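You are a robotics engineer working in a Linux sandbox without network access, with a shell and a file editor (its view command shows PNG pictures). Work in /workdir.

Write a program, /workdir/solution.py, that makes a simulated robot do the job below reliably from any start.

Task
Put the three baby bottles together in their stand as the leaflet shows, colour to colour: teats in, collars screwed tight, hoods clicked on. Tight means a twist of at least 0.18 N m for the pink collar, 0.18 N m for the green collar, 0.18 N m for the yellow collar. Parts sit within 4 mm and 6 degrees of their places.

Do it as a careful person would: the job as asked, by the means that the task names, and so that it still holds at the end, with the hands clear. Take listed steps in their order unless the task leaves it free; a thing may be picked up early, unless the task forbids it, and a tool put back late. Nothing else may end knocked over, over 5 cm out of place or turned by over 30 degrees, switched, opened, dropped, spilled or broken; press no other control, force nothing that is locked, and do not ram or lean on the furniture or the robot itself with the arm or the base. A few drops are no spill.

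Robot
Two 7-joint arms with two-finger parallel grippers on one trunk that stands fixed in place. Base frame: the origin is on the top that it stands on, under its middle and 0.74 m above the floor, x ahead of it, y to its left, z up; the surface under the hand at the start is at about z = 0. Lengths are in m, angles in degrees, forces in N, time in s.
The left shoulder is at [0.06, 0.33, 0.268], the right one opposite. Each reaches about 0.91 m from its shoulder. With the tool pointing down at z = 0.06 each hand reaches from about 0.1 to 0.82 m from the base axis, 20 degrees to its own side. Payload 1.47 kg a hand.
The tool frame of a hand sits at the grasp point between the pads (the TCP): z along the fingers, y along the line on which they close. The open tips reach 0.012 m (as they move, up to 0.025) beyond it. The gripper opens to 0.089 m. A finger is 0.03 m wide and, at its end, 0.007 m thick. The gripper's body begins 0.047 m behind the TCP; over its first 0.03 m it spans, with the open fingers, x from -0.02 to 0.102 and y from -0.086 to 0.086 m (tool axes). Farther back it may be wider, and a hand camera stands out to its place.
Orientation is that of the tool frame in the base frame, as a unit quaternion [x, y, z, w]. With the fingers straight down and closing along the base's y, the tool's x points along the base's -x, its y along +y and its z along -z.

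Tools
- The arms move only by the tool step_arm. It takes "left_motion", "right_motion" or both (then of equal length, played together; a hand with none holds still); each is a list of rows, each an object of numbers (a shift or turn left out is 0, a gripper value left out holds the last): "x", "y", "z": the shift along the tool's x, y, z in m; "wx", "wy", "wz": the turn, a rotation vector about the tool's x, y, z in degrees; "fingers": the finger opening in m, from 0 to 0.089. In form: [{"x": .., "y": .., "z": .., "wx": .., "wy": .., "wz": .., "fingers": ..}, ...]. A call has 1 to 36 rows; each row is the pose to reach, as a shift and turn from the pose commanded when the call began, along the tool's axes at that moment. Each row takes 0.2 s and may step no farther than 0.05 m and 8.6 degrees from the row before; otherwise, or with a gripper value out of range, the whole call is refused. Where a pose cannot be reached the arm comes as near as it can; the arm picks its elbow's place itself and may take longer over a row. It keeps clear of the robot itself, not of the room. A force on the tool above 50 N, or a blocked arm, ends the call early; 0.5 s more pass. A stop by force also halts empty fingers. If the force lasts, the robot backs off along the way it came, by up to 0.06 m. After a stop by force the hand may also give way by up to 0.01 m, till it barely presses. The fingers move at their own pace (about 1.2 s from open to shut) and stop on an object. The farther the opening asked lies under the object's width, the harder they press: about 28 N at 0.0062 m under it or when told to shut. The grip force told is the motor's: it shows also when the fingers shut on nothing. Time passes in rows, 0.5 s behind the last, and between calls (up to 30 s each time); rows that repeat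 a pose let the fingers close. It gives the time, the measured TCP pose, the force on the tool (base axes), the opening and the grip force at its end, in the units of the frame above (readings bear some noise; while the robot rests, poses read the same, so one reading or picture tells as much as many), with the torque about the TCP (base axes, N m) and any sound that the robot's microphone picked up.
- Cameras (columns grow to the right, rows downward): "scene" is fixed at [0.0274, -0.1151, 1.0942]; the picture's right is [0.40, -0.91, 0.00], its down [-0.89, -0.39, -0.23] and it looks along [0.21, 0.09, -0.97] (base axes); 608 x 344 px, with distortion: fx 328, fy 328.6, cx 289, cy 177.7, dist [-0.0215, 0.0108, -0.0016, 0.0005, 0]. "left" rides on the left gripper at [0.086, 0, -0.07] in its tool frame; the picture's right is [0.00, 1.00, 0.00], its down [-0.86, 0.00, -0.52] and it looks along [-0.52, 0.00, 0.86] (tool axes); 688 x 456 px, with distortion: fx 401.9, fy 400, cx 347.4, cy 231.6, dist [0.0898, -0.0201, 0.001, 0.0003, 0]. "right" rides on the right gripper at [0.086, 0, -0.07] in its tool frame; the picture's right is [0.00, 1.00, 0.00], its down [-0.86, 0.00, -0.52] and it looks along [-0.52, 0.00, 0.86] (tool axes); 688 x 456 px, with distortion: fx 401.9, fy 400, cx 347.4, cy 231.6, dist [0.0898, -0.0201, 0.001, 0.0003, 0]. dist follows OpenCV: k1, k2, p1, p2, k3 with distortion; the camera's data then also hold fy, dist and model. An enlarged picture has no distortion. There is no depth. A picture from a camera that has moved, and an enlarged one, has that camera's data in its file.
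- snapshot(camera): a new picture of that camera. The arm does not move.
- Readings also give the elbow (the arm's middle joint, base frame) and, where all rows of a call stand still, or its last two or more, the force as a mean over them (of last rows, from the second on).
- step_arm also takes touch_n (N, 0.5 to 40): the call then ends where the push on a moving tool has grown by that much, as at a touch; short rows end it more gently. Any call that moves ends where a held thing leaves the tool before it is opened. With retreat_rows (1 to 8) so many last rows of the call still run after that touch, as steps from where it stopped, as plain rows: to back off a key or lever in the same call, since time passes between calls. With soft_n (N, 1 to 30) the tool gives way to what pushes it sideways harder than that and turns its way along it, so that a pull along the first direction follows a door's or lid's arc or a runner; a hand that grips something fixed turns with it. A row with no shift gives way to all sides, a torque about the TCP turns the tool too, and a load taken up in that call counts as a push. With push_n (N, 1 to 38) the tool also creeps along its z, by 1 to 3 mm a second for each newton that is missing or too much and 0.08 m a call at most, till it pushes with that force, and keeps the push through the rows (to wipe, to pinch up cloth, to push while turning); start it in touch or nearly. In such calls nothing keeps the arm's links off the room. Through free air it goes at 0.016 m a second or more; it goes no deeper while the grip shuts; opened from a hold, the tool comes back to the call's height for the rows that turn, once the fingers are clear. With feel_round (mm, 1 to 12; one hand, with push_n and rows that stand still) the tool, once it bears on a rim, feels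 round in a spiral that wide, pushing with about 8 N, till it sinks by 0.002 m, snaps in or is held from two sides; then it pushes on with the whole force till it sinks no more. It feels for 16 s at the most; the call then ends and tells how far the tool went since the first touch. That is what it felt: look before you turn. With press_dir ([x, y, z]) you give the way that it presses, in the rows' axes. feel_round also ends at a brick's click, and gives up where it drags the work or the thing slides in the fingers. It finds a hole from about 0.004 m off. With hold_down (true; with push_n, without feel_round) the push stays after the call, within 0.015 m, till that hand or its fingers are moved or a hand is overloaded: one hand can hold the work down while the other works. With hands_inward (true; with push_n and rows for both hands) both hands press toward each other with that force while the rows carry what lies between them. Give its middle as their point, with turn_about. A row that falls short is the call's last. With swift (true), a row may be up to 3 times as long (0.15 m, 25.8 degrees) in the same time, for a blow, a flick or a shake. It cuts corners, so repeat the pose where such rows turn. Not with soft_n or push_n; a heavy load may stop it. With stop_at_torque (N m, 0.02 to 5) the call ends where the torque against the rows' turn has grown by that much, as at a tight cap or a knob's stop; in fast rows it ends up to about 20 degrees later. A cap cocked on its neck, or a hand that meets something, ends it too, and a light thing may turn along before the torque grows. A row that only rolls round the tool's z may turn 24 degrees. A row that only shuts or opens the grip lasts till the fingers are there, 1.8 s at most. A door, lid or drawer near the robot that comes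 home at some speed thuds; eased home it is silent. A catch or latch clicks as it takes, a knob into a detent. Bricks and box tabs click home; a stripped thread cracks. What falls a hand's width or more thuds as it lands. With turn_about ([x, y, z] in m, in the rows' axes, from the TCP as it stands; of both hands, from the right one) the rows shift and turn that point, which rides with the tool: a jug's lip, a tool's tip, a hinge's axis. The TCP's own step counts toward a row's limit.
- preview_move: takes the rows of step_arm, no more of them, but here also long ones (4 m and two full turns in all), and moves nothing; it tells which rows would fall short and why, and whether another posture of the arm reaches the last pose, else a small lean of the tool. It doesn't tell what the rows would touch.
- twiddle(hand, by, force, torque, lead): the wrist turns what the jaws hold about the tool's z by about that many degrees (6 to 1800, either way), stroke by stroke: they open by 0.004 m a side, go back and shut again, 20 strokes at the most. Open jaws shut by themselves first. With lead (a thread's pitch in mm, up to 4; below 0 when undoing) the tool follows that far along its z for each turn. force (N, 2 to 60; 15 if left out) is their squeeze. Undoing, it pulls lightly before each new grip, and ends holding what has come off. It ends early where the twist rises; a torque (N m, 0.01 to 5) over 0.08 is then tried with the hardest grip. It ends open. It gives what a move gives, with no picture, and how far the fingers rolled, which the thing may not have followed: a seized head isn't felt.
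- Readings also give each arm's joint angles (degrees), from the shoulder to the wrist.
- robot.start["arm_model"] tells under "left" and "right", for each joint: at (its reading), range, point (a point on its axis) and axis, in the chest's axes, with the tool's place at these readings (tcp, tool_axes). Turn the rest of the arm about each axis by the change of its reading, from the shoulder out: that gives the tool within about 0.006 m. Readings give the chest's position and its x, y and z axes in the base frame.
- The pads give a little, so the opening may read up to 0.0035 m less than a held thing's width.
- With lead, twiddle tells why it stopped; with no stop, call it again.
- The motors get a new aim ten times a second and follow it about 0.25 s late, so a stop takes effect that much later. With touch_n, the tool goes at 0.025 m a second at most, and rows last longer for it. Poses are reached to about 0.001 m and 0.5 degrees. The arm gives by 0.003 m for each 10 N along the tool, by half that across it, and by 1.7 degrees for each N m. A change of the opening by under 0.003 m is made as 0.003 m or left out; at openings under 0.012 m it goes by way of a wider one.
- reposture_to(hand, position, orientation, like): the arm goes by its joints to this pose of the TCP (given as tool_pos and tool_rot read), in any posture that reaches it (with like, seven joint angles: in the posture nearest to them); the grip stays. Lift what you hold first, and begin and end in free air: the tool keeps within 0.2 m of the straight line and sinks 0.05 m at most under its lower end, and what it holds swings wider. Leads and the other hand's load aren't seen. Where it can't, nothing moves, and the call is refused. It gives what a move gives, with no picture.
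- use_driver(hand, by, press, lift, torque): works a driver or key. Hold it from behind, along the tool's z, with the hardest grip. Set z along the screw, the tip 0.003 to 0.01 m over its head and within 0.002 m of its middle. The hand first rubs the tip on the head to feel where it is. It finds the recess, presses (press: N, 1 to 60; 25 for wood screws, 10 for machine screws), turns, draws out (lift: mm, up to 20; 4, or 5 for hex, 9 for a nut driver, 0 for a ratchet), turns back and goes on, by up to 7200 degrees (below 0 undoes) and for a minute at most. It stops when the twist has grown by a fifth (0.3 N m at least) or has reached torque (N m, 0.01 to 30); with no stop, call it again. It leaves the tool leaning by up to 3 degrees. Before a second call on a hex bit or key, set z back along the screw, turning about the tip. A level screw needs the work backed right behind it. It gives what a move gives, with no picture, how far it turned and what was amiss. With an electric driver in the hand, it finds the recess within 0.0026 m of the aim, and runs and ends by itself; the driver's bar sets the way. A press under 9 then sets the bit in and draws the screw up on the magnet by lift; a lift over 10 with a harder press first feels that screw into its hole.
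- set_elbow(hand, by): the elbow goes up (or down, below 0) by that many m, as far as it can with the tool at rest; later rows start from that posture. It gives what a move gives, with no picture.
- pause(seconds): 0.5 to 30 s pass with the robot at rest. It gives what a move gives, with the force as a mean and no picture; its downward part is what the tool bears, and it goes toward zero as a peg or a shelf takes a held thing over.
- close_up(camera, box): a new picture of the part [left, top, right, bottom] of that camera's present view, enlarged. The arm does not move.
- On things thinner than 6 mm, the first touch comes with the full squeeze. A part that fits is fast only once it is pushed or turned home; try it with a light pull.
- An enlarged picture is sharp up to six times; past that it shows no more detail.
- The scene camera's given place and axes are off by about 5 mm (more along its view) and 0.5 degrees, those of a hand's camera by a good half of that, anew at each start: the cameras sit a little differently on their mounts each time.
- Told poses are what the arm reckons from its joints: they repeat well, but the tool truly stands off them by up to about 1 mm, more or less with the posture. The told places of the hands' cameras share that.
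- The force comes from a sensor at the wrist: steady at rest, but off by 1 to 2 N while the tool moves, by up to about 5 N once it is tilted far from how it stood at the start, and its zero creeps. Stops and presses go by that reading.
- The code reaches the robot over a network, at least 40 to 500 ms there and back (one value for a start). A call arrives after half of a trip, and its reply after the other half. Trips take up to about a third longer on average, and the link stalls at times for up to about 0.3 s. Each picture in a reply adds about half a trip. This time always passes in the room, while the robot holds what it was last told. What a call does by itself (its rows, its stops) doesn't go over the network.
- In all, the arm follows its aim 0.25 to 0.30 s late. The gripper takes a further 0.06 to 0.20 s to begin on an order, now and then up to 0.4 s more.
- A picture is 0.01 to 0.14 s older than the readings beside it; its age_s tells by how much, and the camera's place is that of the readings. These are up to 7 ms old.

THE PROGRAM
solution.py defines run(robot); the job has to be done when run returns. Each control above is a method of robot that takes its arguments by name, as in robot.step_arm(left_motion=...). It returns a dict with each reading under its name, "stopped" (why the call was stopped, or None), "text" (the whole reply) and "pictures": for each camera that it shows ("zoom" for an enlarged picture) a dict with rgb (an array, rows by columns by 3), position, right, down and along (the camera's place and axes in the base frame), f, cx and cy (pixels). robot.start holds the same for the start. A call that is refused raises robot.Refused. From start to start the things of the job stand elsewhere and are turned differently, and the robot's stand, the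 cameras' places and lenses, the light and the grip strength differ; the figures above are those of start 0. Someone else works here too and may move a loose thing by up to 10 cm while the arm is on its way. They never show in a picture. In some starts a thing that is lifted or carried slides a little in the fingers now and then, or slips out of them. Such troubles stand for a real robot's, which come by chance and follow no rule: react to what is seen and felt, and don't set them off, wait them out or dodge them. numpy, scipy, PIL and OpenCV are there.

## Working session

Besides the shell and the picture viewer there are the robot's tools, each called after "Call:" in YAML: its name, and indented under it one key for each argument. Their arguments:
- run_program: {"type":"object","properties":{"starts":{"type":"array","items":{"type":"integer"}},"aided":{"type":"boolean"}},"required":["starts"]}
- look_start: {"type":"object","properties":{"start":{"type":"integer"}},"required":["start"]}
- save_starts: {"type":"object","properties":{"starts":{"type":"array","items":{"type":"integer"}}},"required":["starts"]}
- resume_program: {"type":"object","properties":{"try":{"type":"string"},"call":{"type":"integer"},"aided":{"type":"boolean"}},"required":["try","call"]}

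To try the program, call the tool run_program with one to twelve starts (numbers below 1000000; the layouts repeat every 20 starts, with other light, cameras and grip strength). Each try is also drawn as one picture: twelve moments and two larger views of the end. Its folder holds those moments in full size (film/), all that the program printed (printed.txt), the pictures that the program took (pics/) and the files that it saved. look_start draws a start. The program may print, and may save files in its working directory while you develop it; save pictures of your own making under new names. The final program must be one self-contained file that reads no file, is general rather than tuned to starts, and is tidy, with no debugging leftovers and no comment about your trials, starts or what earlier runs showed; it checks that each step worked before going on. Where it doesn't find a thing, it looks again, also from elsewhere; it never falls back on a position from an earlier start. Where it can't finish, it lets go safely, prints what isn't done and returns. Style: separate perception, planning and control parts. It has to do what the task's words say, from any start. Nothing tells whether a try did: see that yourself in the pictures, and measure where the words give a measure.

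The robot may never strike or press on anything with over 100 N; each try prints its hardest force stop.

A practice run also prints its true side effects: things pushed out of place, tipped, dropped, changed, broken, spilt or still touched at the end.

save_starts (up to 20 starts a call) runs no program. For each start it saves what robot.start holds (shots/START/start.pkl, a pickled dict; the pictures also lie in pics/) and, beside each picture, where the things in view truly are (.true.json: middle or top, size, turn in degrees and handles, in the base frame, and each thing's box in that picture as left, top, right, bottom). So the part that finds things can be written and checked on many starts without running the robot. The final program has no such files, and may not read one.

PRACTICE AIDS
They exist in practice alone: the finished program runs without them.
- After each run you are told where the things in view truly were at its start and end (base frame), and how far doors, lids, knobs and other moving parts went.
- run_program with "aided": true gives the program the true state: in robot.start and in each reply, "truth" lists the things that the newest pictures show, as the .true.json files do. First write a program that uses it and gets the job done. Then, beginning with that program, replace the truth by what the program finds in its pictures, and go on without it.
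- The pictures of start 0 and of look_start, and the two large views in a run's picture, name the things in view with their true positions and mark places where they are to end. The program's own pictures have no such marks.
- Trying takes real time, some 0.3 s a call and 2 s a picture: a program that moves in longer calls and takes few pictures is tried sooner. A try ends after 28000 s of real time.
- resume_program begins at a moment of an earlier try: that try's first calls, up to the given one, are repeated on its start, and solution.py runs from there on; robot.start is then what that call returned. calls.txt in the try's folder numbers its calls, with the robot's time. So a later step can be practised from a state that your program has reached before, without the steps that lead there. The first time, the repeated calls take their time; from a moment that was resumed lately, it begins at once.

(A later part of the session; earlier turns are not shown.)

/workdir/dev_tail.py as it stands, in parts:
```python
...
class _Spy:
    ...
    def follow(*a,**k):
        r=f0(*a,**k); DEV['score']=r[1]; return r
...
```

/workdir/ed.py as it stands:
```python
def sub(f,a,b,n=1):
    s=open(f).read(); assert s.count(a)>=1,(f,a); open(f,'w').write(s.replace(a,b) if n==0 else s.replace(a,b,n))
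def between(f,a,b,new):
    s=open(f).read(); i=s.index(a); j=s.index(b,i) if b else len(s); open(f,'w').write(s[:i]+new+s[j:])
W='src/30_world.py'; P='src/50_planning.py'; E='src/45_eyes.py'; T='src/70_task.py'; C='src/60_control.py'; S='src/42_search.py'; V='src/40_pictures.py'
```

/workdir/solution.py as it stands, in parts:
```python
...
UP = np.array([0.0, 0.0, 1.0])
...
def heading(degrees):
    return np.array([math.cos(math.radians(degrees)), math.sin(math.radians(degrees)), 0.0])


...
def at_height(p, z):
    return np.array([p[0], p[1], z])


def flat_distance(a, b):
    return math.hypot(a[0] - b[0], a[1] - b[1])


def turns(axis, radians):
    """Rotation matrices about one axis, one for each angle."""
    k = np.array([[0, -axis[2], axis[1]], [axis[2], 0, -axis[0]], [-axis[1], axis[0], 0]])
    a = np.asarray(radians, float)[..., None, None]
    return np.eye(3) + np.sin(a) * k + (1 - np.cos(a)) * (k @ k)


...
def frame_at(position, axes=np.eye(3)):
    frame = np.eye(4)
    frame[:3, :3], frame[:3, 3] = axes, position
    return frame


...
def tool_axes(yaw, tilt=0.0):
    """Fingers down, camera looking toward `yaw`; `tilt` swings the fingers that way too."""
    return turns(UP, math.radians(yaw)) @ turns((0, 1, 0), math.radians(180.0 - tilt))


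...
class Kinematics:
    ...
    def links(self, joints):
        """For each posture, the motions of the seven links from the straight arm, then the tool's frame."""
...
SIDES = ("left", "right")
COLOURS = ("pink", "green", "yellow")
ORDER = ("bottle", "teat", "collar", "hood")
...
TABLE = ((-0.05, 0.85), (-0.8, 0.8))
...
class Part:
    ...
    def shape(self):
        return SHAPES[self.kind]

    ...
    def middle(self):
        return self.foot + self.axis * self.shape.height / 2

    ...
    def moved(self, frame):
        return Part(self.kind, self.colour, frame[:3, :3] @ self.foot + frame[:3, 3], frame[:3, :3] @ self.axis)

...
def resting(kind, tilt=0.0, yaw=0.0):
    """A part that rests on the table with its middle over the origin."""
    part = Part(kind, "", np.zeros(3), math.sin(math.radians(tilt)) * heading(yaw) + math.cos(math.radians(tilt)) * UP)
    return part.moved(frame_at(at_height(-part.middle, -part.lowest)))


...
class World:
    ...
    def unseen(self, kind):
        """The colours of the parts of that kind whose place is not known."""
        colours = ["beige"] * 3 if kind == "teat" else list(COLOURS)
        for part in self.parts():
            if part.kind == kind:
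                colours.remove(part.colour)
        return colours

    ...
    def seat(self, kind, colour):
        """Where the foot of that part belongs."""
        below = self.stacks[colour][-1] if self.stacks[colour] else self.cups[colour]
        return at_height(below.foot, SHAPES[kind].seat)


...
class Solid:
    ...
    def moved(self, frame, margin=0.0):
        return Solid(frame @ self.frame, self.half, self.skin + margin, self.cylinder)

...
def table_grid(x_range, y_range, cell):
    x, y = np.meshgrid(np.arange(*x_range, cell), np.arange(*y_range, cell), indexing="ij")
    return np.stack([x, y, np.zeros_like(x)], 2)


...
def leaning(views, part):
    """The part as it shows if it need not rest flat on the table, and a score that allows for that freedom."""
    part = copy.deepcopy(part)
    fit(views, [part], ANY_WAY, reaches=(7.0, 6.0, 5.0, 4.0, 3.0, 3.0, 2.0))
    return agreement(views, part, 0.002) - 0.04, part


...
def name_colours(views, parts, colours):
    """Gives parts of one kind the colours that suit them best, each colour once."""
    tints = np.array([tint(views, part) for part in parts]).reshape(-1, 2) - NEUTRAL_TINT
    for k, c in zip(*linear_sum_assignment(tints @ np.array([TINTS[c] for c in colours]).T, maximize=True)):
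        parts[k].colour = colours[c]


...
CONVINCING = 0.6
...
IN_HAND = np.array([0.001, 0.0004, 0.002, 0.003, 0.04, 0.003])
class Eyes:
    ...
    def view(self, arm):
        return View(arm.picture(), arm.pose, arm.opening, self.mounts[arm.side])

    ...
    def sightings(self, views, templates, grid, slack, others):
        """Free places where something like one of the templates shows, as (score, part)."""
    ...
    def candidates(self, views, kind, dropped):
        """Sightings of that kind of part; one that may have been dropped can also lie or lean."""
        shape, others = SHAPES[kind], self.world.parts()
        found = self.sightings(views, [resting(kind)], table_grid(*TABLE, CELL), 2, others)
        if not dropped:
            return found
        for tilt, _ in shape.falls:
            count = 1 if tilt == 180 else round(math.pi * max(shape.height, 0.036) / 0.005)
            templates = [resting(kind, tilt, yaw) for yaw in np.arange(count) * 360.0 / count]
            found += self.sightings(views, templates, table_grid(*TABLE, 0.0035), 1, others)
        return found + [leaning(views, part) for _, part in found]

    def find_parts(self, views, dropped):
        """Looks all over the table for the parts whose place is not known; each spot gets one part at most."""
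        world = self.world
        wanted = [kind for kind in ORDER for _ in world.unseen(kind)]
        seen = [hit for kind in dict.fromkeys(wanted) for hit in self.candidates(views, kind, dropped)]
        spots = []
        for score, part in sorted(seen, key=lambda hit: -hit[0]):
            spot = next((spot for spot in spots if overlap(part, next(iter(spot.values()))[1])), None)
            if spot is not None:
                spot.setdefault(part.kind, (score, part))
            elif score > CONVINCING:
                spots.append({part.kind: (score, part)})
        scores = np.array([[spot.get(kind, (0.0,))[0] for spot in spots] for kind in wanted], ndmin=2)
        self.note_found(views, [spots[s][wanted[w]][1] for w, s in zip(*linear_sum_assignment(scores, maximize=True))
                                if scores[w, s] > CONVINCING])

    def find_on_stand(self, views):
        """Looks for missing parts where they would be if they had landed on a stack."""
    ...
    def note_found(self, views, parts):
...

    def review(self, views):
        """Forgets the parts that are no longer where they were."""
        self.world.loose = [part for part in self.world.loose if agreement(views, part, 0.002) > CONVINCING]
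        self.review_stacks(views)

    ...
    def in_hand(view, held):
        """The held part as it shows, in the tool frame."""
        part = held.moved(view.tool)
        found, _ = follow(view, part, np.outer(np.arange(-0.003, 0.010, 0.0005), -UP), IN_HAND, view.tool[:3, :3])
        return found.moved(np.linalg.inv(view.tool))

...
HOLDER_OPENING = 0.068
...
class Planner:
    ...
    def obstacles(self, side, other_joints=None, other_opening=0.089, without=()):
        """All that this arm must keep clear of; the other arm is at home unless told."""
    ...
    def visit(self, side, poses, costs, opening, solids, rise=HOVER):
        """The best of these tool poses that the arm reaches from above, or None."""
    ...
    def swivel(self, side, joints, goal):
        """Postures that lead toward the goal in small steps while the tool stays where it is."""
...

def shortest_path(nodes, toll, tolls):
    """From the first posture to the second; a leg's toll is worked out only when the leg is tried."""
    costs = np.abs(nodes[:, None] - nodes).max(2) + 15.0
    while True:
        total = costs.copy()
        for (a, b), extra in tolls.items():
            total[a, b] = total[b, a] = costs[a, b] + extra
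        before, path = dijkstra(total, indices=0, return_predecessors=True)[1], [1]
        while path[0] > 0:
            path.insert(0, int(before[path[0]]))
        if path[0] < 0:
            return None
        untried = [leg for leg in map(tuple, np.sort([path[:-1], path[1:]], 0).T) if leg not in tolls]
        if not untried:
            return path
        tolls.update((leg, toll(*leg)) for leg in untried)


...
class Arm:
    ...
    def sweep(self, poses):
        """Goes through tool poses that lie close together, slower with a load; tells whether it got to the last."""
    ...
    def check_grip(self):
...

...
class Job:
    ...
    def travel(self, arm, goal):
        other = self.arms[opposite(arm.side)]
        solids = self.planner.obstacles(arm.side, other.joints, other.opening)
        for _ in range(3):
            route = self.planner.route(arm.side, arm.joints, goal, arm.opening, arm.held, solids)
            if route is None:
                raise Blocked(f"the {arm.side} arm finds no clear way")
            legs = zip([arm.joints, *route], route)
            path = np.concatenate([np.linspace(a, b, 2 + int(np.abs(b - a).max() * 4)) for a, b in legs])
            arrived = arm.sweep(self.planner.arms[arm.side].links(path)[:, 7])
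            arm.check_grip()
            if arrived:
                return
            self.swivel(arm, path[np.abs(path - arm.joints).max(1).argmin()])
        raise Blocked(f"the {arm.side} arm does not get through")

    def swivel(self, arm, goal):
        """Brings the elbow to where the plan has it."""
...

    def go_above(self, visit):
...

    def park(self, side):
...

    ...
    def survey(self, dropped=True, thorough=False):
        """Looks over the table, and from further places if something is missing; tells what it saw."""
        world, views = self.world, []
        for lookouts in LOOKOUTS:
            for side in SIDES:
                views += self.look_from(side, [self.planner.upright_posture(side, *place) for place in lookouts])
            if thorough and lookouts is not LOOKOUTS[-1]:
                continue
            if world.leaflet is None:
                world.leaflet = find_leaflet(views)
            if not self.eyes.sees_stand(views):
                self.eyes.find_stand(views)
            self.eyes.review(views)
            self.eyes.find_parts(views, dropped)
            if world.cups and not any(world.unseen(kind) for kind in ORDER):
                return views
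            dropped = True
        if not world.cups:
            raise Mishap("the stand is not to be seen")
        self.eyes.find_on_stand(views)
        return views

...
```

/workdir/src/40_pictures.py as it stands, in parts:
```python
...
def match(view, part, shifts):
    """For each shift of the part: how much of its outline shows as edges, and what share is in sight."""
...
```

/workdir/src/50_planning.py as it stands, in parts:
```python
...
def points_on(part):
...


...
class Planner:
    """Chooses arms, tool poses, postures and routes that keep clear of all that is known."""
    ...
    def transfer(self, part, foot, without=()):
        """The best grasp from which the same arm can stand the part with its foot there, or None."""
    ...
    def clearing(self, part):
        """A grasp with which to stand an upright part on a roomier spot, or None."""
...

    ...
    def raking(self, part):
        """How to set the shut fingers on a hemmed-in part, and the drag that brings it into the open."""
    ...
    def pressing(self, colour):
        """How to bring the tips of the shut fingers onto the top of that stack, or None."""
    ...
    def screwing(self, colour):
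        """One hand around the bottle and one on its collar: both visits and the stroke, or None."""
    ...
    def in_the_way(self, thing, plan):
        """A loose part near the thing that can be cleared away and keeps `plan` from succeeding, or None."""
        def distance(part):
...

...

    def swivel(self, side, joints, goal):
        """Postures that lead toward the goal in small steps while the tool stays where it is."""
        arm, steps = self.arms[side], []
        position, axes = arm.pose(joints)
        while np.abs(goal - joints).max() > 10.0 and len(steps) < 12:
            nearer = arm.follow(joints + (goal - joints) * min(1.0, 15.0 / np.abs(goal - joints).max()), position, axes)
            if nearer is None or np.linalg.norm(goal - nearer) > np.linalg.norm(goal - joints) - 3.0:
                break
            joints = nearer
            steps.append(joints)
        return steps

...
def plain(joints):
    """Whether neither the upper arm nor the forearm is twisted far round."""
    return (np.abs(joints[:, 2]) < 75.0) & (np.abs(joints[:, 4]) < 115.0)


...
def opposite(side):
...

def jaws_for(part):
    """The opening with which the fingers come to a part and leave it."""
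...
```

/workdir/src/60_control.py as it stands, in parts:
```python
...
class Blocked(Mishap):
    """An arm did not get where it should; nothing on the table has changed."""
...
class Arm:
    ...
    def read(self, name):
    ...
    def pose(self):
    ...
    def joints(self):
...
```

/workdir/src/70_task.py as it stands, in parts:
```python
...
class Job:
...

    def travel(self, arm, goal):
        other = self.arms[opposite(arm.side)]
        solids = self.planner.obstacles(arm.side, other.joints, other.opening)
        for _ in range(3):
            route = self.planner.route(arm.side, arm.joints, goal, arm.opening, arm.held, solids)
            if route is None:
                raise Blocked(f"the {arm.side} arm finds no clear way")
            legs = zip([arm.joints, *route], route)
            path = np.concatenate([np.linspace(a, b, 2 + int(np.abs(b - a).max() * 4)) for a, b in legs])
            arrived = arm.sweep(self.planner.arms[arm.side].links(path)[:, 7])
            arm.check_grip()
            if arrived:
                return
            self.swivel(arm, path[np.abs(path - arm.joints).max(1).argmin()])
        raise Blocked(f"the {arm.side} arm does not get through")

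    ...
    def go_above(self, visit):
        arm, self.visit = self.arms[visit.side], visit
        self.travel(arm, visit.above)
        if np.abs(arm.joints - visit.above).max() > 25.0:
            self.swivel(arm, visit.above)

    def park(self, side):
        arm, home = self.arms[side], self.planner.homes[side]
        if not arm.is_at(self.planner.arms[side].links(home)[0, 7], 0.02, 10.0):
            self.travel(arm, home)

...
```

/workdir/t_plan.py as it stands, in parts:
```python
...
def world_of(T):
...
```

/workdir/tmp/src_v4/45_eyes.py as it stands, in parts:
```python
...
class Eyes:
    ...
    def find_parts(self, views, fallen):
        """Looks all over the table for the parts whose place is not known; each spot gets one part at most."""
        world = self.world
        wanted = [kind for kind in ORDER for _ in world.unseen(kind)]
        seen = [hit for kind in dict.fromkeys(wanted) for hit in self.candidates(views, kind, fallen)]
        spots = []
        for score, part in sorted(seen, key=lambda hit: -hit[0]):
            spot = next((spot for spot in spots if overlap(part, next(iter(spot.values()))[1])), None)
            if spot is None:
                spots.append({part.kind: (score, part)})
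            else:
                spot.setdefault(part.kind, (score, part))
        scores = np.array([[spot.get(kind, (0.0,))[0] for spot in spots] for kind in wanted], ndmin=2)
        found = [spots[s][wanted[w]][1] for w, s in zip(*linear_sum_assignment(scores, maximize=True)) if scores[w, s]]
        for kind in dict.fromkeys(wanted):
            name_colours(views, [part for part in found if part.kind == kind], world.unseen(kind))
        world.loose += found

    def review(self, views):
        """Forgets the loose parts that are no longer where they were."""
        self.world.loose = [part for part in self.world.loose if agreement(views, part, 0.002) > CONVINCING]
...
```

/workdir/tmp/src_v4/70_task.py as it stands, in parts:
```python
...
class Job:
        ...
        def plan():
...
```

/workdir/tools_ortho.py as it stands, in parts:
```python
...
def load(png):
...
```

```bash
cd /workdir; python3 - <<'EOF'
from ed import *
sub(E,'''        part = held.moved(view.tool)
        found, _ = follow(view, part, np.outer(np.arange(-0.003, 0.010, 0.0005), -UP), IN_HAND, view.tool[:3, :3])
''','''        slides = np.outer(np.arange(-0.003, max(0.010, held.shape.height / 3), 0.0005), -UP)
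        found, _ = follow(view, held.moved(view.tool), slides, IN_HAND, view.tool[:3, :3])
''')
between(E,"        if not dropped:\n","    def find_parts(",'''        if not dropped:
            return found
        for tilt, _ in shape.falls:
            count = 1 if tilt == 180 else round(math.pi * max(shape.height, 0.036) / 0.005)
            templates = [resting(kind, tilt, yaw) for yaw in np.arange(count) * 360.0 / count]
            found += self.sightings(views, templates, table_grid(*TABLE, 0.0035), 1, others)
        found += [leaning(views, part) for _, part in found]
        # The table's edges look like the sides of a lying part, and a bottle's mouth much like a teat.
        found = [(score - max(0.0, abs(part.middle[1]) - 0.6), part) for score, part in found]
        for colour, stack in self.world.stacks.items():
            if len(stack) == ORDER.index(kind):
                score, part = leaning(views, Part(kind, "", self.world.seat(kind, colour)))
                found.append((score + (-0.15 if kind == "teat" else 0.04), part))
        return found

''')
between(E,"        self.note_found(views, [spots","    def review(self",'''        found = [spots[s][wanted[w]][1] for w, s in zip(*linear_sum_assignment(scores, maximize=True))
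                 if scores[w, s] > CONVINCING]
        for kind in dict.fromkeys(wanted):
            name_colours(views, [part for part in found if part.kind == kind], world.unseen(kind))
        world.loose += found

''')
sub(T,"        self.eyes.find_on_stand(views)\n","")
between(T,"            arrived = arm.sweep(","            self.swivel(arm, path[np.abs",'''            for stretch in stretches(path):
                arrived = arm.sweep(self.planner.arms[arm.side].links(stretch)[:, 7])
                arm.check_grip()
                if not arrived:
                    break
                if np.array_equal(stretch[-1], path[-1]):
                    return
                self.swivel(arm, stretch[-1])
''')
sub(P,"def shortest_path(",'''def stretches(path):
    """The path cut where the wrist begins to straighten, since an arm may come out of that flipped over."""
    straight = np.abs(path[:, 5]) < 30.0
    return np.split(path, np.flatnonzero(straight[1:] & ~straight[:-1]) + 1)


def shortest_path(''')
EOF
cat > exp_world.py <<'E'

def world_from_run(job,run,call,leaflet):
    P=[p for p in _pickle.load(open(f'/workdir/runs/{run}/pics.pkl','rb')) if p['n']<=call]; T={}; w=job.world
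    for p in P:
        for t in p['truth']: T[t['name']]=t
    s=T['bottle stand']; w.cups={c:Part('cup',c,at_height(s['centre'],0)+(k-1)*.09*heading(s['yaw'])) for k,c in enumerate(COLOURS)}
    w.leaflet=leaflet
    for kind in ORDER:
        for c in COLOURS:
            if kind=='teat': w.stacks[c].append(Part('teat','beige',w.seat('teat',c))); continue
            t=T[f'{c} baby bottle' if kind=='bottle' else f'{c} {kind}']; p=Part(kind,c,at_height(t['centre'],t['foot_top_z'][0]))
            (w.stacks[c] if flat_distance(p.foot,w.cups[c].foot)<.01 else w.loose).append(p)
E
cat > exp_hold.py <<'E'

def _run(robot):
    global stretches
    job=Job(robot); world_from_run(job,RUN,CALL,LEAF); P=job.planner; new=stretches; res=[]
    for side in SIDES: job.park(side)
    opts=[]
    for colour in COLOURS:
        stack=job.world.stacks[colour]; axis=at_height(stack[0].foot,0)
        for side in SIDES:
            solids=P.obstacles(side,without=stack); o=[]
            for slope,sector in itertools.product((10,22),range(0,360,30)):
                poses=[frame_at(axis+0.077*UP-0.011*a[:,2],a) for a in [tool_axes(y,slope-90.) for y in range(sector,sector+30,10)]]
                h=P.visit(side,poses,[slope/20.]*3,HOLDER_OPENING,solids,rise=0.11)
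                if h: o.append(h)
            opts+=sorted(o,key=lambda h:h.cost)[:3]
    for h in opts:
        arm=job.arms[h.side]; K=P.arms[h.side]; el=lambda q:(K.links(q)[0,3]@np.r_[K.elbow,1])[:3]; out=[]
        for stretches in (lambda p:[p], new):
            try:
                job.go_above(h); out.append('%.2f/%3.0f'%(np.linalg.norm(el(arm.joints)-el(h.above)),np.abs(arm.joints-h.above).max()))
            except Mishap as e: out.append('blocked')
            try: job.park(h.side)
            except Mishap as e: out.append('parkblocked')
            out.append('p%.0f'%np.abs(arm.joints-P.homes[h.side]).max())
        print(h.side[0],h.above.round().astype(int),'%.1f'%h.cost,*out)
RUN,CALL,LEAF='040_start40',216,frame_at((0.711-.096,-0.004,0),turns(UP,math.radians(1)))
E
cat src/*.py dev_tail.py exp_world.py exp_hold.py > solution.py; python3 -m py_compile solution.py
```

```text
(no output)
```

Call:
resume_program:
  try: "runs/040_start40"
  call: 216
  aided: true

```text
start 40: the program ran to its end; ended at 829 s after 128 calls; force stops 0; side effects: none; picture: runs/041_start40/film.png
truly, at the start (base frame, m): bottle stand middle [0.382, -0.042, 0.02], turned -91.0 degrees; pink baby bottle middle [0.235, 0.206, 0.056], turned -88.0 degrees; teat middle [0.531, 0.361, 0.019], turned 77.0 degrees; green baby bottle middle [0.379, 0.311, 0.056], turned -175.0 degrees; teat middle [0.442, 0.194, 0.019], turned -152.0 degrees; yellow baby bottle middle [0.556, 0.029, 0.056], turned 120.0 degrees; teat middle [0.332, 0.149, 0.019], turned 33.0 degrees; pink collar middle [0.285, -0.427, 0.009], turned -132.0 degrees; pink hood middle [0.53, -0.126, 0.023], turned 146.0 degrees; green collar middle [0.201, -0.281, 0.009],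 turned -172.0 degrees; green hood middle [0.216, -0.186, 0.023], turned -163.0 degrees; yellow collar middle [0.248, 0.047, 0.009], turned 124.0 degrees; yellow hood middle [0.318, -0.275, 0.023], turned 10.0 degrees; leaflet middle [0.711, -0.004, 0.133], turned -89.0 degrees
truly, at the end (base frame, m): bottle stand middle [0.382, -0.042, 0.02], turned -91.0 degrees; pink baby bottle middle [0.384, 0.048, 0.064], turned -130.0 degrees; teat middle [0.38, -0.132, 0.135], turned 18.0 degrees; green baby bottle middle [0.382, -0.043, 0.064], turned 135.0 degrees; teat middle [0.383, -0.043, 0.135], turned 178.0 degrees; yellow baby bottle middle [0.38, -0.132, 0.064], turned 130.0 degrees; teat middle [0.384, 0.049, 0.135], turned -7.0 degrees; pink collar middle [0.384, 0.048, 0.122], turned -62.0 degrees; pink hood middle [0.53, -0.126, 0.023], turned 146.0 degrees; green collar middle [0.201, -0.281, 0.009], turned -172.0 degrees; green hood middle [0.216, -0.186, 0.023], turned -163.0 degrees; yellow collar middle [0.248, 0.047, 0.009], turned 124.0 degrees; yellow hood middle [0.318, -0.275, 0.023], turned 10.0 degrees
l [  11   38    3   94   47  113 -145] 1.2 0.05/ 24 p38 0.01/  2 p11
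l [-43  68  71 173 -11 -76 -67] 1.3 0.43/172 p20 0.43/173 p22
l [   9   20   -2  124   66   96 -147] 1.3 0.00/  2 p8 0.00/  1 p8
r [ 72  60   1  57 -51 128 136] 1.6 0.02/ 10 p20 0.02/ 16 p15
r [ 72  29   8 111 -71  97 143] 1.8 0.01/  7 p47 0.03/ 16 p37
r [ 68  60   0  48 -40 129 139] 1.8 0.01/  5 p23 0.01/ 10 p16
l [  29   60    6   49   35  128 -139] 2.0 0.00/  3 p31 0.01/  9 p28
l [ 41  19  40 131 -92  92 146] 2.6 0.01/  6 p21 0.03/ 12 p15
l [ 98   3 -26 139 -89  61 138] 2.9 0.00/  9 p84 0.01/ 20 p76
r [  24   47    1   69   29  126 -152] 2.0 0.03/ 16 p17 0.03/ 14 p18
r [  23   41   -1   79   34  119 -149] 2.6 0.02/ 10 p18 0.02/ 10 p18
r [  21   51    0   72   40  129 -147] 2.8 0.02/  8 p22 0.01/  5 p24
l [  83   16   -7  130 -103   67  147] 2.2 0.02/ 14 p63 0.03/ 24 p53
l [  37   30   48  122 -104   94  141] 2.3 0.05/ 19 p40 0.03/ 11 p30
l [  32   67    8   39   45  121 -125] 3.1 0.01/ 11 p26 0.01/ 13 p24
r [   0   30    2  107   44  111 -150] 1.2 0.05/ 23 p29 0.00/  0 p1
r [ -11   13    5  134   62   95 -150] 1.4 0.01/ 10 p3 0.01/ 12 p2
r [   3   35    3   98   39  117 -151] 1.4 0.01/  4 p4 0.01/  3 p5
```

```bash
cd /workdir; ls runs | tail -3; python3 - <<'E'
import glob,re,numpy as np,collections
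n=0
for f in sorted(glob.glob('runs/03[4-9]*/trace.txt')+glob.glob('runs/040*/trace.txt')):
    L=open(f).read().split('\n')
    for i,l in enumerate(L):
        m=re.match(r'\s+TRAVEL \[(.*)\] goal \[(.*)\] got \[(.*)\] elbow off ([\d.]+)',l)
        if m:
            a,g,q=[np.array(x.split(),float) for x in m.groups()[:3]]; n+=1
            if g[5]<15 or float(m[4])>.2: print(f[5:16],i,L[i-1].split()[1].split('/go_above')[0][-28:],g.astype(int).tolist(),'got',q.astype(int).tolist(),m[4])
print(n)
E
```

```text
040_start52
040_start53
041_start40
034_start14 379 go_above/_tr/travel/sweep [74, 34, -1, 136, 65, -75, -9] got [109, 41, -37, 138, 71, -56, 1] 0.109
034_start15 63 go_above/_tr/travel/sweep [26, -83, -46, 165, -46, 94, -5] got [-8, -62, -22, 169, -20, 72, -32] 0.206
034_start16 382 park/_tr/travel/sweep [-30, -33, 0, 122, 0, 91, 0] got [49, -58, -39, 119, -35, 108, 44] 0.267
034_start16 485 park/_tr/travel/sweep [-30, -33, 0, 122, 0, 91, 0] got [44, -54, -39, 120, -32, 105, 39] 0.244
034_start16 518 go_above/_tr/travel/sweep [-63, 58, 65, 174, -37, -52, -54] got [28, -20, -8, 170, 132, 56, -160] 0.313
034_start17 302 go_above/_tr/travel/sweep [39, 44, 9, 113, -28, -57, 5] got [37, 44, 11, 113, -28, -56, 3] 0.005
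034_start17 405 go_above/_tr/travel/sweep [38, 46, 10, 109, -53, -58, 16] got [41, 46, 6, 108, -52, -60, 18] 0.010
034_start19 558 go_above/_tr/travel/sweep [-7, 24, 21, 152, -100, -67, 7] got [18, 22, -2, 152, -96, -76, 5] 0.048
034_start19 673 go_above/_tr/travel/sweep [12, 19, 3, 162, -105, -73, -1] got [43, 21, -26, 162, -101, -83, -3] 0.055
034_start26 604 park/_tr/travel/sweep [-30, -33, 0, 122, 0, 91, 0] got [44, -53, -39, 119, -32, 105, 39] 0.239
034_start28 555 go_above/_tr/travel/sweep [71, 36, -3, 131, 82, -76, -13] got [89, 38, -22, 131, 87, -66, -12] 0.054
034_start28 652 go_above/_tr/travel/sweep [67, 36, -1, 130, 99, -82, -14] got [73, 36, -6, 130, 101, -78, -14] 0.016
034_start29 407 go_above/_tr/travel/sweep [55, 34, 5, 137, 31, -73, -7] got [40, 36, 22, 136, 30, -78, -16] 0.044
034_start30 362 park/_tr/travel/sweep [-30, -33, 0, 122, 0, 91, 0] got [36, -50, -37, 120, -28, 101, 34] 0.211
034_start30 400 go_above/_tr/travel/sweep [0, 36, -3, 130, -84, -80, 14] got [-31, 41, 30, 130, -94, -61, 13] 0.096
034_start30 537 go_above/_tr/travel/sweep [-60, 53, 62, 175, -40, -56, -50] got [1, -24, 22, 173, 135, 64, -152] 0.346
035_start29 44 _tr/travel/sweep [63, 21, -1, 141, 34, -65, -10] got [74, 22, -14, 142, 33, -63, -5] 0.020
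037_start18 83 ('the [31, 25, 0, 92, 0, 63, 1] got [63, 56, 11, 21, -8, 106, 37] 0.203
037_start18 1033 _tr/travel/_sw/sweep [50, -33, 0, 122, 0, 91, 0] got [-15, -49, 36, 120, 27, 101, -33] 0.204
037_start18 1094 _tr/travel/_sw/sweep [50, -33, 0, 122, 0, 91, 0] got [-18, -51, 38, 120, 29, 102, -35] 0.218
037_start18 1158 _tr/travel/_sw/sweep [50, -33, 0, 122, 0, 91, 0] got [-20, -52, 38, 120, 30, 104, -37] 0.227
037_start18 1218 _tr/travel/_sw/sweep [50, -33, 0, 122, 0, 91, 0] got [-23, -54, 39, 119, 31, 105, -39] 0.239
037_start18 1221 _tr/travel/_sw/sweep [42, -20, 0, 118, 0, 57, 0] got [-36, -44, 52, 114, 46, 74, -33] 0.201
037_start18 1277 _tr/travel/_sw/sweep [50, -33, 0, 122, 0, 91, 0] got [-25, -55, 39, 119, 32, 106, -40] 0.248
037_start18 1280 _tr/travel/_sw/sweep [42, -20, 0, 118, 0, 57, 0] got [-37, -45, 52, 114, 48, 75, -34] 0.207
037_start18 1340 _tr/travel/_sw/sweep [50, -33, 0, 122, 0, 91, 0] got [-27, -56, 39, 119, 34, 107, -42] 0.256
037_start18 1343 _tr/travel/_sw/sweep [42, -20, 0, 118, 0, 57, 0] got [-40, -48, 52, 114, 50, 78, -36] 0.222
037_start18 1402 _tr/travel/_sw/sweep [50, -33, 0, 122, 0, 91, 0] got [-29, -57, 40, 118, 34, 108, -43] 0.263
037_start18 1405 _tr/travel/_sw/sweep [42, -20, 0, 118, 0, 57, 0] got [-42, -49, 52, 114, 52, 79, -37] 0.229
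037_start18 1463 _tr/travel/_sw/sweep [50, -33, 0, 122, 0, 91, 0] got [-30, -58, 40, 118, 35, 109, -44] 0.270
037_start18 1466 _tr/travel/_sw/sweep [42, -20, 0, 118, 0, 57, 0] got [-43, -50, 52, 114, 53, 80, -37] 0.236
037_start18 1526 _tr/travel/_sw/sweep [50, -33, 0, 122, 0, 91, 0] got [-31, -59, 40, 118, 36, 109, -44] 0.275
037_start18 1529 _tr/travel/_sw/sweep [42, -20, 0, 118, 0, 57, 0] got [-44, -51, 52, 114, 55, 81, -39] 0.241
037_start18 1586 _tr/travel/_sw/sweep [50, -33, 0, 122, 0, 91, 0] got [-32, -60, 40, 118, 36, 110, -45] 0.280
037_start18 1589 _tr/travel/_sw/sweep [42, -20, 0, 118, 0, 57, 0] got [-45, -52, 52, 113, 55, 82, -39] 0.246
037_start18 1592 _tr/travel/_sw/sweep [0, -34, 0, 128, 0, 61, 0] got [-63, -50, 38, 126, 42, 76, -34] 0.206
037_start18 1650 _tr/travel/_sw/sweep [50, -33, 0, 122, 0, 91, 0] got [-33, -60, 40, 118, 36, 110, -46] 0.282
037_start18 1653 _tr/travel/_sw/sweep [42, -20, 0, 118, 0, 57, 0] got [-45, -52, 52, 114, 56, 82, -39] 0.247
037_start18 1656 _tr/travel/_sw/sweep [0, -34, 0, 128, 0, 61, 0] got [-63, -50, 38, 126, 42, 76, -34] 0.208
037_start3/ 182 ('the [61, 33, 0, 70, 0, 77, 1] got [66, -12, 7, 148, 1, 15, 2] 0.230
037_start3/ 237 _tr/travel/_sw/sweep [-18, 69, 76, 149, 0, -8, -86] got [38, 13, 23, 140, 103, 50, -151] 0.299
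037_start3/ 277 _tr/travel/_sw/sweep [50, -33, 0, 122, 0, 91, 0] got [-27, -55, 40, 119, 33, 106, -41] 0.252
037_start3/ 280 _tr/travel/_sw/sweep [42, -20, 0, 118, 0, 57, 0] got [-39, -47, 52, 115, 50, 77, -35] 0.218
037_start3/ 486 _tr/travel/_sw/sweep [50, -33, 0, 122, 0, 91, 0] got [-41, -66, 40, 117, 41, 115, -51] 0.316
037_start3/ 489 _tr/travel/_sw/sweep [42, -20, 0, 118, 0, 57, 0] got [-53, -60, 51, 113, 63, 90, -43] 0.284
037_start3/ 492 _tr/travel/_sw/sweep [0, -34, 0, 128, 0, 61, 0] got [-71, -55, 40, 125, 48, 81, -38] 0.241
037_start3/ 531 _tr/travel/_sw/sweep [51, -45, 2, 171, 2, 66, 1] got [-11, -84, 61, 166, 52, 99, -49] 0.339
037_start3/ 567 _tr/travel/_sw/sweep [-19, 19, -16, 164, -93, -79, -2] got [3, 22, -36, 164, -90, -87, -2] 0.043
038_start11 83 ('the [20, 16, 0, 105, 0, 59, 0] got [27, 59, -19, 25, 14, 129, -5] 0.213
038_start11 197 _tr/travel/_sw/sweep [0, 40, 0, 115, -108, -76, 26] got [-17, 42, 19, 114, -117, -67, 31] 0.050
038_start11 357 ('the [20, 13, 0, 98, 0, 68, 0] got [27, 63, 9, 17, -9, 123, 1] 0.250
038_start11 680 _tr/travel/_sw/sweep [65, -29, 0, 115, 0, 84, 0] got [-7, -47, 40, 113, 34, 96, -33] 0.205
038_start11 694 _tr/travel/_sw/sweep [65, -29, 0, 115, 0, 84, 0] got [-9, -48, 40, 112, 36, 98, -34] 0.214
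038_start11 715 _tr/travel/_sw/sweep [50, -33, 0, 122, 0, 91, 0] got [-15, -49, 36, 120, 28, 101, -34] 0.207
038_start11 729 _tr/travel/_sw/sweep [50, -33, 0, 122, 0, 91, 0] got [-17, -50, 37, 120, 28, 102, -35] 0.212
038_start11 743 _tr/travel/_sw/sweep [65, -29, 0, 115, 0, 84, 0] got [-12, -50, 41, 112, 38, 99, -36] 0.228
038_start11 757 _tr/travel/_sw/sweep [65, -29, 0, 115, 0, 84, 0] got [-14, -51, 41, 112, 39, 101, -38] 0.236
038_start11 778 _tr/travel/_sw/sweep [50, -33, 0, 122, 0, 91, 0] got [-21, -52, 39, 119, 30, 104, -37] 0.228
038_start11 792 _tr/travel/_sw/sweep [50, -33, 0, 122, 0, 91, 0] got [-22, -53, 38, 120, 31, 104, -38] 0.235
038_start11 806 _tr/travel/_sw/sweep [65, -29, 0, 115, 0, 84, 0] got [-17, -54, 41, 111, 41, 102, -40] 0.250
038_start11 809 _tr/travel/_sw/sweep [25, -44, 0, 126, 0, 83, 0] got [-31, -55, 26, 124, 30, 94, -32] 0.205
038_start11 820 _tr/travel/_sw/sweep [65, -29, 0, 115, 0, 84, 0] got [-19, -54, 42, 111, 42, 103, -40] 0.255
038_start11 823 _tr/travel/_sw/sweep [25, -44, 0, 126, 0, 83, 0] got [-33, -55, 27, 124, 32, 95, -34] 0.213
038_start11 841 _tr/travel/_sw/sweep [50, -33, 0, 122, 0, 91, 0] got [-26, -55, 39, 119, 33, 107, -40] 0.249
038_start11 844 _tr/travel/_sw/sweep [42, -20, 0, 118, 0, 57, 0] got [-38, -46, 52, 114, 49, 76, -35] 0.213
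038_start11 855 _tr/travel/_sw/sweep [50, -33, 0, 122, 0, 91, 0] got [-27, -56, 39, 119, 34, 107, -42] 0.255
038_start11 858 _tr/travel/_sw/sweep [42, -20, 0, 118, 0, 57, 0] got [-40, -47, 52, 114, 50, 78, -36] 0.221
038_start11 869 _tr/travel/_sw/sweep [65, -29, 0, 115, 0, 84, 0] got [-21, -55, 41, 110, 44, 105, -42] 0.263
038_start11 872 _tr/travel/_sw/sweep [25, -44, 0, 126, 0, 83, 0] got [-36, -56, 27, 124, 33, 96, -35] 0.223
038_start11 883 _tr/travel/_sw/sweep [65, -29, 0, 115, 0, 84, 0] got [-22, -57, 41, 111, 44, 106, -43] 0.271
038_start11 886 _tr/travel/_sw/sweep [25, -44, 0, 126, 0, 83, 0] got [-37, -56, 28, 123, 33, 97, -36] 0.227
038_start18 81 ('the [31, 25, 0, 92, 0, 63, 1] got [63, 56, 10, 21, -6, 106, 37] 0.202
038_start18 216 _tr/travel/_sw/sweep [-30, -33, 0, 122, 0, 91, 0] got [38, -50, -38, 120, -29, 102, 35] 0.217
038_start18 227 _tr/travel/_sw/sweep [-35, -37, 0, 124, 0, 93, 0] got [26, -51, -33, 122, -25, 102, 33] 0.202
038_start18 371 ('the [35, 30, 0, 75, 0, 76, -5] got [36, -29, -19, 154, -17, 32, 9] 0.295
038_start18 423 _tr/travel/_sw/sweep [20, 2, 0, 176, 0, -48, 0] got [11, 1, 9, 176, 0, -47, 0] 0.002
038_start18 936 _tr/travel/_sw/sweep [42, 17, -26, 139, -4, -14, -166] got [17, 17, -9, 122, -111, -3, -68] 0.043
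038_start18 1025 _tr/travel/_sw/sweep [-25, 86, 79, 160, 1, -84, -83] got [-24, 80, 77, 160, 0, -84, -77] 0.028
038_start18 1168 _tr/travel/_sw/sweep [64, 36, -1, 125, 4, -41, -1] got [84, 39, -26, 125, -8, -42, 21] 0.053
038_start5/ 687 _tr/travel/_sw/sweep [-59, 83, 83, 143, 0, 6, -93] got [8, 12, 10, 136, 100, 70, -149] 0.360
038_start5/ 762 _tr/travel/_sw/sweep [-30, -33, 0, 122, 0, 91, 0] got [34, -49, -36, 120, -27, 101, 33] 0.202
038_start5/ 906 ('the [51, -1, 0, 115, 0, 66, 1] got [41, -48, 13, 170, 28, 23, -20] 0.240
038_start5/ 946 _tr/travel/_sw/sweep [65, 8, 0, 163, -7, -40, 2] got [43, 8, 22, 163, -4, -40, -3] 0.014
038_start5/ 1022 _tr/travel/_sw/sweep [-11, 23, 0, 158, -120, -60, -1] got [0, 23, -10, 159, -118, -63, -4] 0.020
038_start7/ 160 _tr/travel/_sw/sweep [-49, 22, 1, 161, -57, -71, -2] got [-26, 24, -21, 160, -56, -78, 3] 0.046
038_start7/ 607 _tr/travel/_sw/sweep [75, 17, -9, 167, 65, -73, 5] got [49, 18, 15, 166, 64, -80, 1] 0.039
038_start7/ 719 _tr/travel/_sw/sweep [-53, 83, 84, 147, 5, -4, -96] got [18, 9, 8, 140, 108, 67, -150] 0.368
038_start7/ 873 ('the [54, 25, 0, 81, 0, 74, 4] got [39, -27, -7, 159, -15, 10, 9] 0.260
038_start7/ 913 _tr/travel/_sw/sweep [62, 30, -1, 136, 12, -46, -3] got [70, 31, -10, 136, 9, -46, 3] 0.019
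039_start11 272 go_above/_tr/travel/sweep [51, 30, 2, 137, 59, -54, -13] got [74, 32, -23, 140, 57, -44, -2] 0.059
039_start11 728 go_above/_tr/travel/sweep [-24, 40, 13, 123, -99, -74, 19] got [-53, 53, 46, 121, -119, -53, 30] 0.113
039_start11 829 go_above/_tr/travel/sweep [75, 35, 0, 132, 48, -72, -9] got [75, 36, 1, 132, 48, -72, -10] 0.001
040_start40 299 go_above/_tr/travel/sweep [-43, 67, 71, 173, -11, -76, -67] got [14, -21, 22, 170, 160, 54, -163] 0.390
040_start40 621 park/_tr/travel/sweep [-30, -33, 0, 122, 0, 91, 0] got [39, -51, -38, 120, -29, 103, 36] 0.220
040_start41 282 go_above/_tr/travel/sweep [-19, 76, 76, 152, 2, -79, -72] got [-38, -39, 92, 151, 175, 52, -138] 0.479
040_start41 362 park/_tr/travel/sweep [-30, -33, 0, 122, 0, 91, 0] got [-118, 67, 140, 118, -41, 117, 53] 0.322
040_start41 404 go_above/_tr/travel/sweep [62, 17, 0, 113, 0, 50, 2] got [-2, 56, 83, 108, -59, 75, 39] 0.226
040_start41 439 go_above/_tr/travel/sweep [75, 17, -11, 168, 63, -73, 6] got [50, 18, 13, 167, 62, -79, 2] 0.038
040_start41 551 go_above/_tr/travel/sweep [-37, 19, 3, 162, -85, -73, -1] got [-5, 21, -28, 161, -82, -83, 2] 0.056
040_start42 396 ('the [29, -22, 0, 139, 0, 63, -1] got [41, 23, 18, 91, -12, 69, 4] 0.223
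040_start42 598 go_above/_tr/travel/sweep [76, 7, 1, 126, 15, 67, 28] got [0, 47, 86, 125, -30, 73, 66] 0.218
040_start42 636 go_above/_tr/travel/sweep [-39, 82, 82, 126, 6, 14, -96] got [-15, 34, 50, 119, 84, 51, -143] 0.239
040_start43 162 go_above/_tr/travel/sweep [-44, -7, -3, 167, -64, -38, 24] got [-28, -7, -18, 167, -62, -37, 22] 0.010
040_start43 458 go_above/_tr/travel/sweep [-23, 19, -12, 163, -93, -78, -2] got [11, 25, -42, 164, -89, -91, -2] 0.072
040_start43 740 park/_tr/travel/sweep [-30, -33, 0, 122, 0, 91, 0] got [38, -50, -37, 120, -28, 102, 35] 0.215
040_start44 46 park/_tr/travel/sweep [-30, -33, 0, 122, 0, 91, 0] got [37, -50, -38, 119, -28, 102, 35] 0.213
040_start44 276 go_above/_tr/travel/sweep [-25, 18, 2, 164, -82, -74, -2] got [-17, 18, -5, 164, -81, -76, -2] 0.013
040_start44 393 go_above/_tr/travel/sweep [75, 35, 1, 134, 57, -74, -10] got [87, 35, -12, 136, 59, -69, -5] 0.034
040_start44 485 go_above/_tr/travel/sweep [74, 35, 1, 133, 77, -77, -12] got [81, 35, -6, 134, 79, -74, -10] 0.019
040_start45 398 go_above/_tr/travel/sweep [-59, 82, 83, 143, 5, 6, -97] got [7, 13, 11, 135, 99, 70, -148] 0.353
040_start45 471 park/_tr/travel/sweep [-30, -33, 0, 122, 0, 91, 0] got [36, -50, -37, 120, -28, 102, 34] 0.210
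040_start45 492 go_above/_tr/travel/sweep [57, -33, 3, 164, 1, 73, -2] got [-6, -69, 64, 160, 42, 95, -47] 0.298
040_start46 572 park/_tr/travel/sweep [-30, -33, 0, 122, 0, 91, 0] got [42, -53, -38, 119, -31, 105, 38] 0.234
040_start47 419 go_above/_tr/travel/sweep [74, 17, -9, 167, 65, -73, 5] got [50, 18, 14, 166, 63, -80, 2] 0.038
040_start47 548 go_above/_tr/travel/sweep [-53, 83, 84, 147, 6, -4, -96] got [26, 9, -1, 139, 107, 68, -150] 0.373
040_start50 185 go_above/_tr/travel/sweep [-34, 28, 2, 140, 70, -56, -14] got [-16, 29, -17, 140, 72, -48, -10] 0.044
040_start50 514 park/_tr/travel/sweep [-30, -33, 0, 122, 0, 91, 0] got [39, -50, -38, 119, -29, 103, 35] 0.218
040_start50 552 go_above/_tr/travel/sweep [0, 36, -2, 130, -84, -80, 14] got [-27, 40, 25, 130, -93, -64, 13] 0.080
040_start50 649 go_above/_tr/travel/sweep [-63, 59, 66, 176, -34, -53, -57] got [10, -22, 13, 172, 135, 61, -156] 0.350
040_start51 565 go_above/_tr/travel/sweep [-20, 39, 8, 123, -98, -76, 19] got [-51, 51, 43, 121, -116, -55, 28] 0.114
040_start51 667 go_above/_tr/travel/sweep [65, 33, 4, 138, 30, -74, -6] got [84, 34, -17, 140, 29, -69, 4] 0.049
040_start52 377 go_above/_tr/travel/sweep [-43, 36, 23, 137, -108, -70, 13] got [-14, 34, -6, 138, -99, -85, 8] 0.080
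040_start53 218 go_above/_tr/travel/sweep [-44, -30, 2, 165, 17, 39, -65] got [20, -65, -67, 161, -58, 62, -10] 0.291
040_start53 474 go_above/_tr/travel/sweep [64, 44, -3, 114, 25, -59, -8] got [78, 45, -21, 116, 24, -55, 5] 0.043
3095
```

```bash
cd /workdir; python3 - <<'EOF'
from ed import *
between(P,"def stretches(","def shortest_path(","")
between(T,"    def travel(","    def swivel(",'''    def travel(self, arm, goal, slack=50.0):
        """Moves the hand along a clear route; the joints end within `slack` degrees of the goal if they can."""
        other = self.arms[opposite(arm.side)]
        solids = self.planner.obstacles(arm.side, other.joints, other.opening)
        for _ in range(3):
            route = self.planner.route(arm.side, arm.joints, goal, arm.opening, arm.held, solids)
            if route is None:
                raise Blocked(f"the {arm.side} arm finds no clear way")
            legs = zip([arm.joints, *route], route)
            path = np.concatenate([np.linspace(a, b, 2 + int(np.abs(b - a).max() * 4)) for a, b in legs])
            arrived = arm.sweep(self.planner.arms[arm.side].links(path)[:, 7])
            arm.check_grip()
            if arrived:
                if np.abs(arm.joints - goal).max() > slack:
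                    self.swivel(arm, goal)
                return
            self.swivel(arm, path[np.abs(path - arm.joints).max(1).argmin()])
        raise Blocked(f"the {arm.side} arm does not get through")

''')
between(T,"        self.travel(arm, visit.above)","    def park(",'''        self.travel(arm, visit.above, slack=25.0)
        if np.abs(arm.joints - visit.above)[3:].max() > 90.0:
            raise Blocked(f"the {arm.side} wrist has come out flipped over")

''')
sub(P,"(np.abs(joints[:, 2]) < 75.0)","(np.abs(joints[:, 2]) < 55.0)")
EOF
cat t_plan.py; ls tmp/*.pkl | head -30
```

```text
import pickle,time,sys
for f in('00_head','20_kinematics','30_world','35_solids','50_planning'): exec(open(f'src/{f}.py').read())
np.set_printoptions(precision=3,suppress=True,linewidth=200)
L=pickle.load(open('tmp/layouts.pkl','rb'))
st=pickle.load(open('shots/0/start.pkl','rb'))
def world_of(T):
    w=World()
    for t in T:
        n=t['name']; c=np.array([*t['centre'][:2],0.])
        if n=='bottle stand':
            for k,col in enumerate(COLOURS): w.cups[col]=Part('cup',col,c+(k-1)*.09*heading(t['yaw']))
        elif n=='leaflet':
            a=t['yaw']+90; w.leaflet=frame_at(c-.0965*heading(a),turns(UP,math.radians(a)))
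        elif n=='teat': w.loose.append(Part('teat','beige',c))
        elif n!='bud vase': w.loose.append(Part(n.split()[-1],n.split()[0],c))
    if w.leaflet is None: w.leaflet=frame_at([.64,0,0])
    return w
if __name__=='__main__':
  for s in map(int,sys.argv[1:]):
    w=world_of(L[s]); P=Planner(st,w); out=[]; t0=time.time()
    for kind in ORDER:
        for col in COLOURS:
            c=[p for p in w.loose if p.kind==kind and (kind=='teat' or p.colour==col)]
            foot=w.seat(kind,col)
            if c:
                p=c[0]; g=P.transfer(p,foot,w.stacks[col])
                if g is None: out.append(f'NONE {p} {p.foot[:2]}')
                else:
                    tilt=math.degrees(math.acos(min(1,-g.pose[2,2])))
                    if tilt>1 or g.cost>2: out.append(f'{p} {p.foot[:2]} {g.side[0]} tilt {tilt:.0f} cost {g.cost:.1f}')
                w.loose.remove(p)
            w.stacks[col].append(Part(kind,col,foot))
            if kind=='collar':
                r=P.screwing(col)
                if r is None: out.append(f'NOSCREW {col}')
                else:
                    h,t,k=r; out.append(f'{col[0]}:{h.side[0]} yaw {yaw_of(h.pose[:3,:3]):.0f} slope {math.degrees(math.asin(-h.pose[2,2])):.0f} c {h.cost:.1f}+{t.cost:.1f} st {k}')
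    print(s,'%.0fs'%(time.time()-t0),'; '.join(out),flush=True)
tmp/layouts.pkl
tmp/mounts.pkl
tmp/world_022_start0.pkl
tmp/world_024_start0.pkl
tmp/world_024_start1.pkl
tmp/world_024_start2.pkl
tmp/world_024_start3.pkl
tmp/world_026_start11.pkl
tmp/world_026_start4.pkl
tmp/world_026_start7.pkl
tmp/world_029_start10.pkl
tmp/world_029_start2.pkl
tmp/world_029_start3.pkl
tmp/world_029_start5.pkl
tmp/world_029_start6.pkl
tmp/world_029_start8.pkl
tmp/world_029_start9.pkl
```

```bash
cd /workdir; cat > t_plan2.py <<'E'
from t_plan import *
seed=int(sys.argv[1]); rng=np.random.default_rng(seed)
for s in map(int,sys.argv[2:]):
    w=world_of(L[s]); P=Planner(st,w); out=[]; t0=time.time(); sc=[]
    def room(thing,plan):
        for _ in range(5):
            r=plan()
            if r: return r
            p=P.in_the_way(thing,plan)
            if p is None: out.append(f'NONE {thing} {thing.foot[:2]}'+(' rake' if thing in w.loose and P.raking(thing)[0] else '')); return
            g=P.clearing(p); out.append(f'aside {p} for {thing}'); p.foot=p.moved(g.then.pose@np.linalg.inv(g.pose)).foot
    for kind in ORDER:
        for col in COLOURS:
            c=[p for p in w.loose if p.kind==kind and (kind=='teat' or p.colour==col)]
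            foot=w.seat(kind,col)
            if c:
                p=c[0]
                for _ in range(50 if seed else 0):
                    q=p.moved(frame_at(rng.uniform(.04,.1)*heading(rng.uniform(0,360))))
                    if min(x.distance(points_on(q)).min() for x in P.obstacles('left',without=[p])[19:])>.012: p.foot=q.foot; break
                g=room(p,lambda:P.transfer(p,foot,w.stacks[col]))
                if g:
                    if not P.route(g.side,P.homes[g.side],g.above,jaws_for(p),None,P.obstacles(g.side)): out.append(f'noroute to {p}')
                w.loose.remove(p)
                if g:
                    held=p.moved(np.linalg.inv(g.pose))
                    if not P.route(g.side,g.above,g.then.above,p.shape.width,held,P.obstacles(g.side)): out.append(f'noroute with {p}')
            w.stacks[col].append(Part(kind,col,foot))
            if kind=='collar':
                r=room(w.stacks[col][-1],lambda:P.screwing(col))
                if r: sc.append('%.1f/%d'%(r[0].cost+r[1].cost,r[2]))
            if kind=='hood' and not P.pressing(col): out.append('nopress')
    print(s,'%.0fs'%(time.time()-t0),*sc,'|','; '.join(out),flush=True)
E
export OMP_NUM_THREADS=1 OPENBLAS_NUM_THREADS=1; (timeout 570 python3 t_plan2.py 1 $(seq 0 9) > tmp/o1.txt 2>&1 &  timeout 570 python3 t_plan2.py 2 $(seq 10 19) > tmp/o2.txt 2>&1; wait); cat tmp/o1.txt tmp/o2.txt
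```

```text
0 21s 3.0/100 3.8/80 2.9/60 | 
1 17s 3.1/100 3.6/100 4.0/100 | aside pink hood for green collar
2 17s 3.3/60 3.7/80 3.4/60 | 
3 14s 3.8/100 3.9/100 4.1/60 | 
4 18s 3.5/100 3.3/100 3.1/80 | 
5 18s 3.7/100 3.3/100 2.8/80 | 
6 16s 2.7/70 4.9/100 3.0/60 | 
7 18s 3.2/70 3.2/80 2.9/70 | aside pink hood for green collar
8 17s 2.6/70 3.2/100 2.6/60 | 
9 16s 2.7/60 2.9/100 2.8/100 | 
10 17s 2.9/90 3.3/100 3.2/100 | 
11 17s 3.4/100 3.4/90 3.0/100 | 
12 16s 3.4/90 3.6/90 3.3/80 | 
13 16s 4.8/100 3.7/100 3.1/100 | 
14 18s 2.9/100 3.4/100 2.6/60 | 
15 16s 3.6/70 4.0/100 3.8/100 | 
16 16s 3.2/60 4.4/100 3.2/100 | 
17 15s 3.1/100 3.6/100 3.5/70 | 
18 15s 2.9/90 3.1/100 3.1/100 | 
19 15s 2.2/60 3.9/40 3.8/30 | 
```

```bash
cd /workdir; python3 - <<'E'
import glob,re,numpy as np
for f in sorted(glob.glob('runs/034*/trace.txt')+glob.glob('runs/038*/trace.txt')+glob.glob('runs/040*/trace.txt')):
    L=open(f).read().split('\n')
    for i,l in enumerate(L):
        m=re.match(r'\s+MOVED (.*?) \[(.*?)\] \[(.*?)\] \S+ (\d+)',l)
        if m:
            a,b=[np.array(x.split(','),float) for x in m.groups()[1:3]]
            if abs(a[2]-b[2])<.002 and a[2]<.06 and np.linalg.norm(a-b)>.02 and int(m[4])<3:
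                nxt=next((j for j in range(i,len(L)) if 'EYE locate ' in L[j]),None)
                print(f[5:16],i,m[1],'%.0fmm'%(1000*np.linalg.norm(a-b)),'during',L[i-1].split()[1][-45:] if L[i-1][0]!=' ' else '-', '| next locate +%d'%(nxt-i),L[nxt][14:50])
    for i,l in enumerate(L):
        m=re.match(r'\s+EYE locate teat (\w+) moved ([\d.]+)',l)
        if m and (float(m[2])>15 or m[1]=='False'): print(f[5:16],i,l[7:60])
E
```

```text
034_start17 169 locate teat True moved 72.8 score 0.03  err [-0.4  0.
034_start19 232 locate teat True moved 63.8 score 0.01  err [0.2 0.3]
034_start26 169 locate teat True moved 53.9 score 0.03  err [-0.4 -0.
034_start29 809 green hood 79mm during pick/come_down_to/settle_at/move | next locate +4 green hood True moved 79.4 score 0.1
034_start30 174 locate teat True moved 58.3 score 0.02  err [ 0.3 -0.
038_start18 807 yellow collar 81mm during pick/come_down_to/settle_at/move | next locate +4 yellow collar False moved 0.0 score 
040_start45 482 yellow collar 92mm during pick/come_down_to/settle_at/move | next locate +4 yellow collar True moved 92.4 score 
040_start51 325 locate teat True moved 75.2 score 0.02  err [-0.1  0.
```

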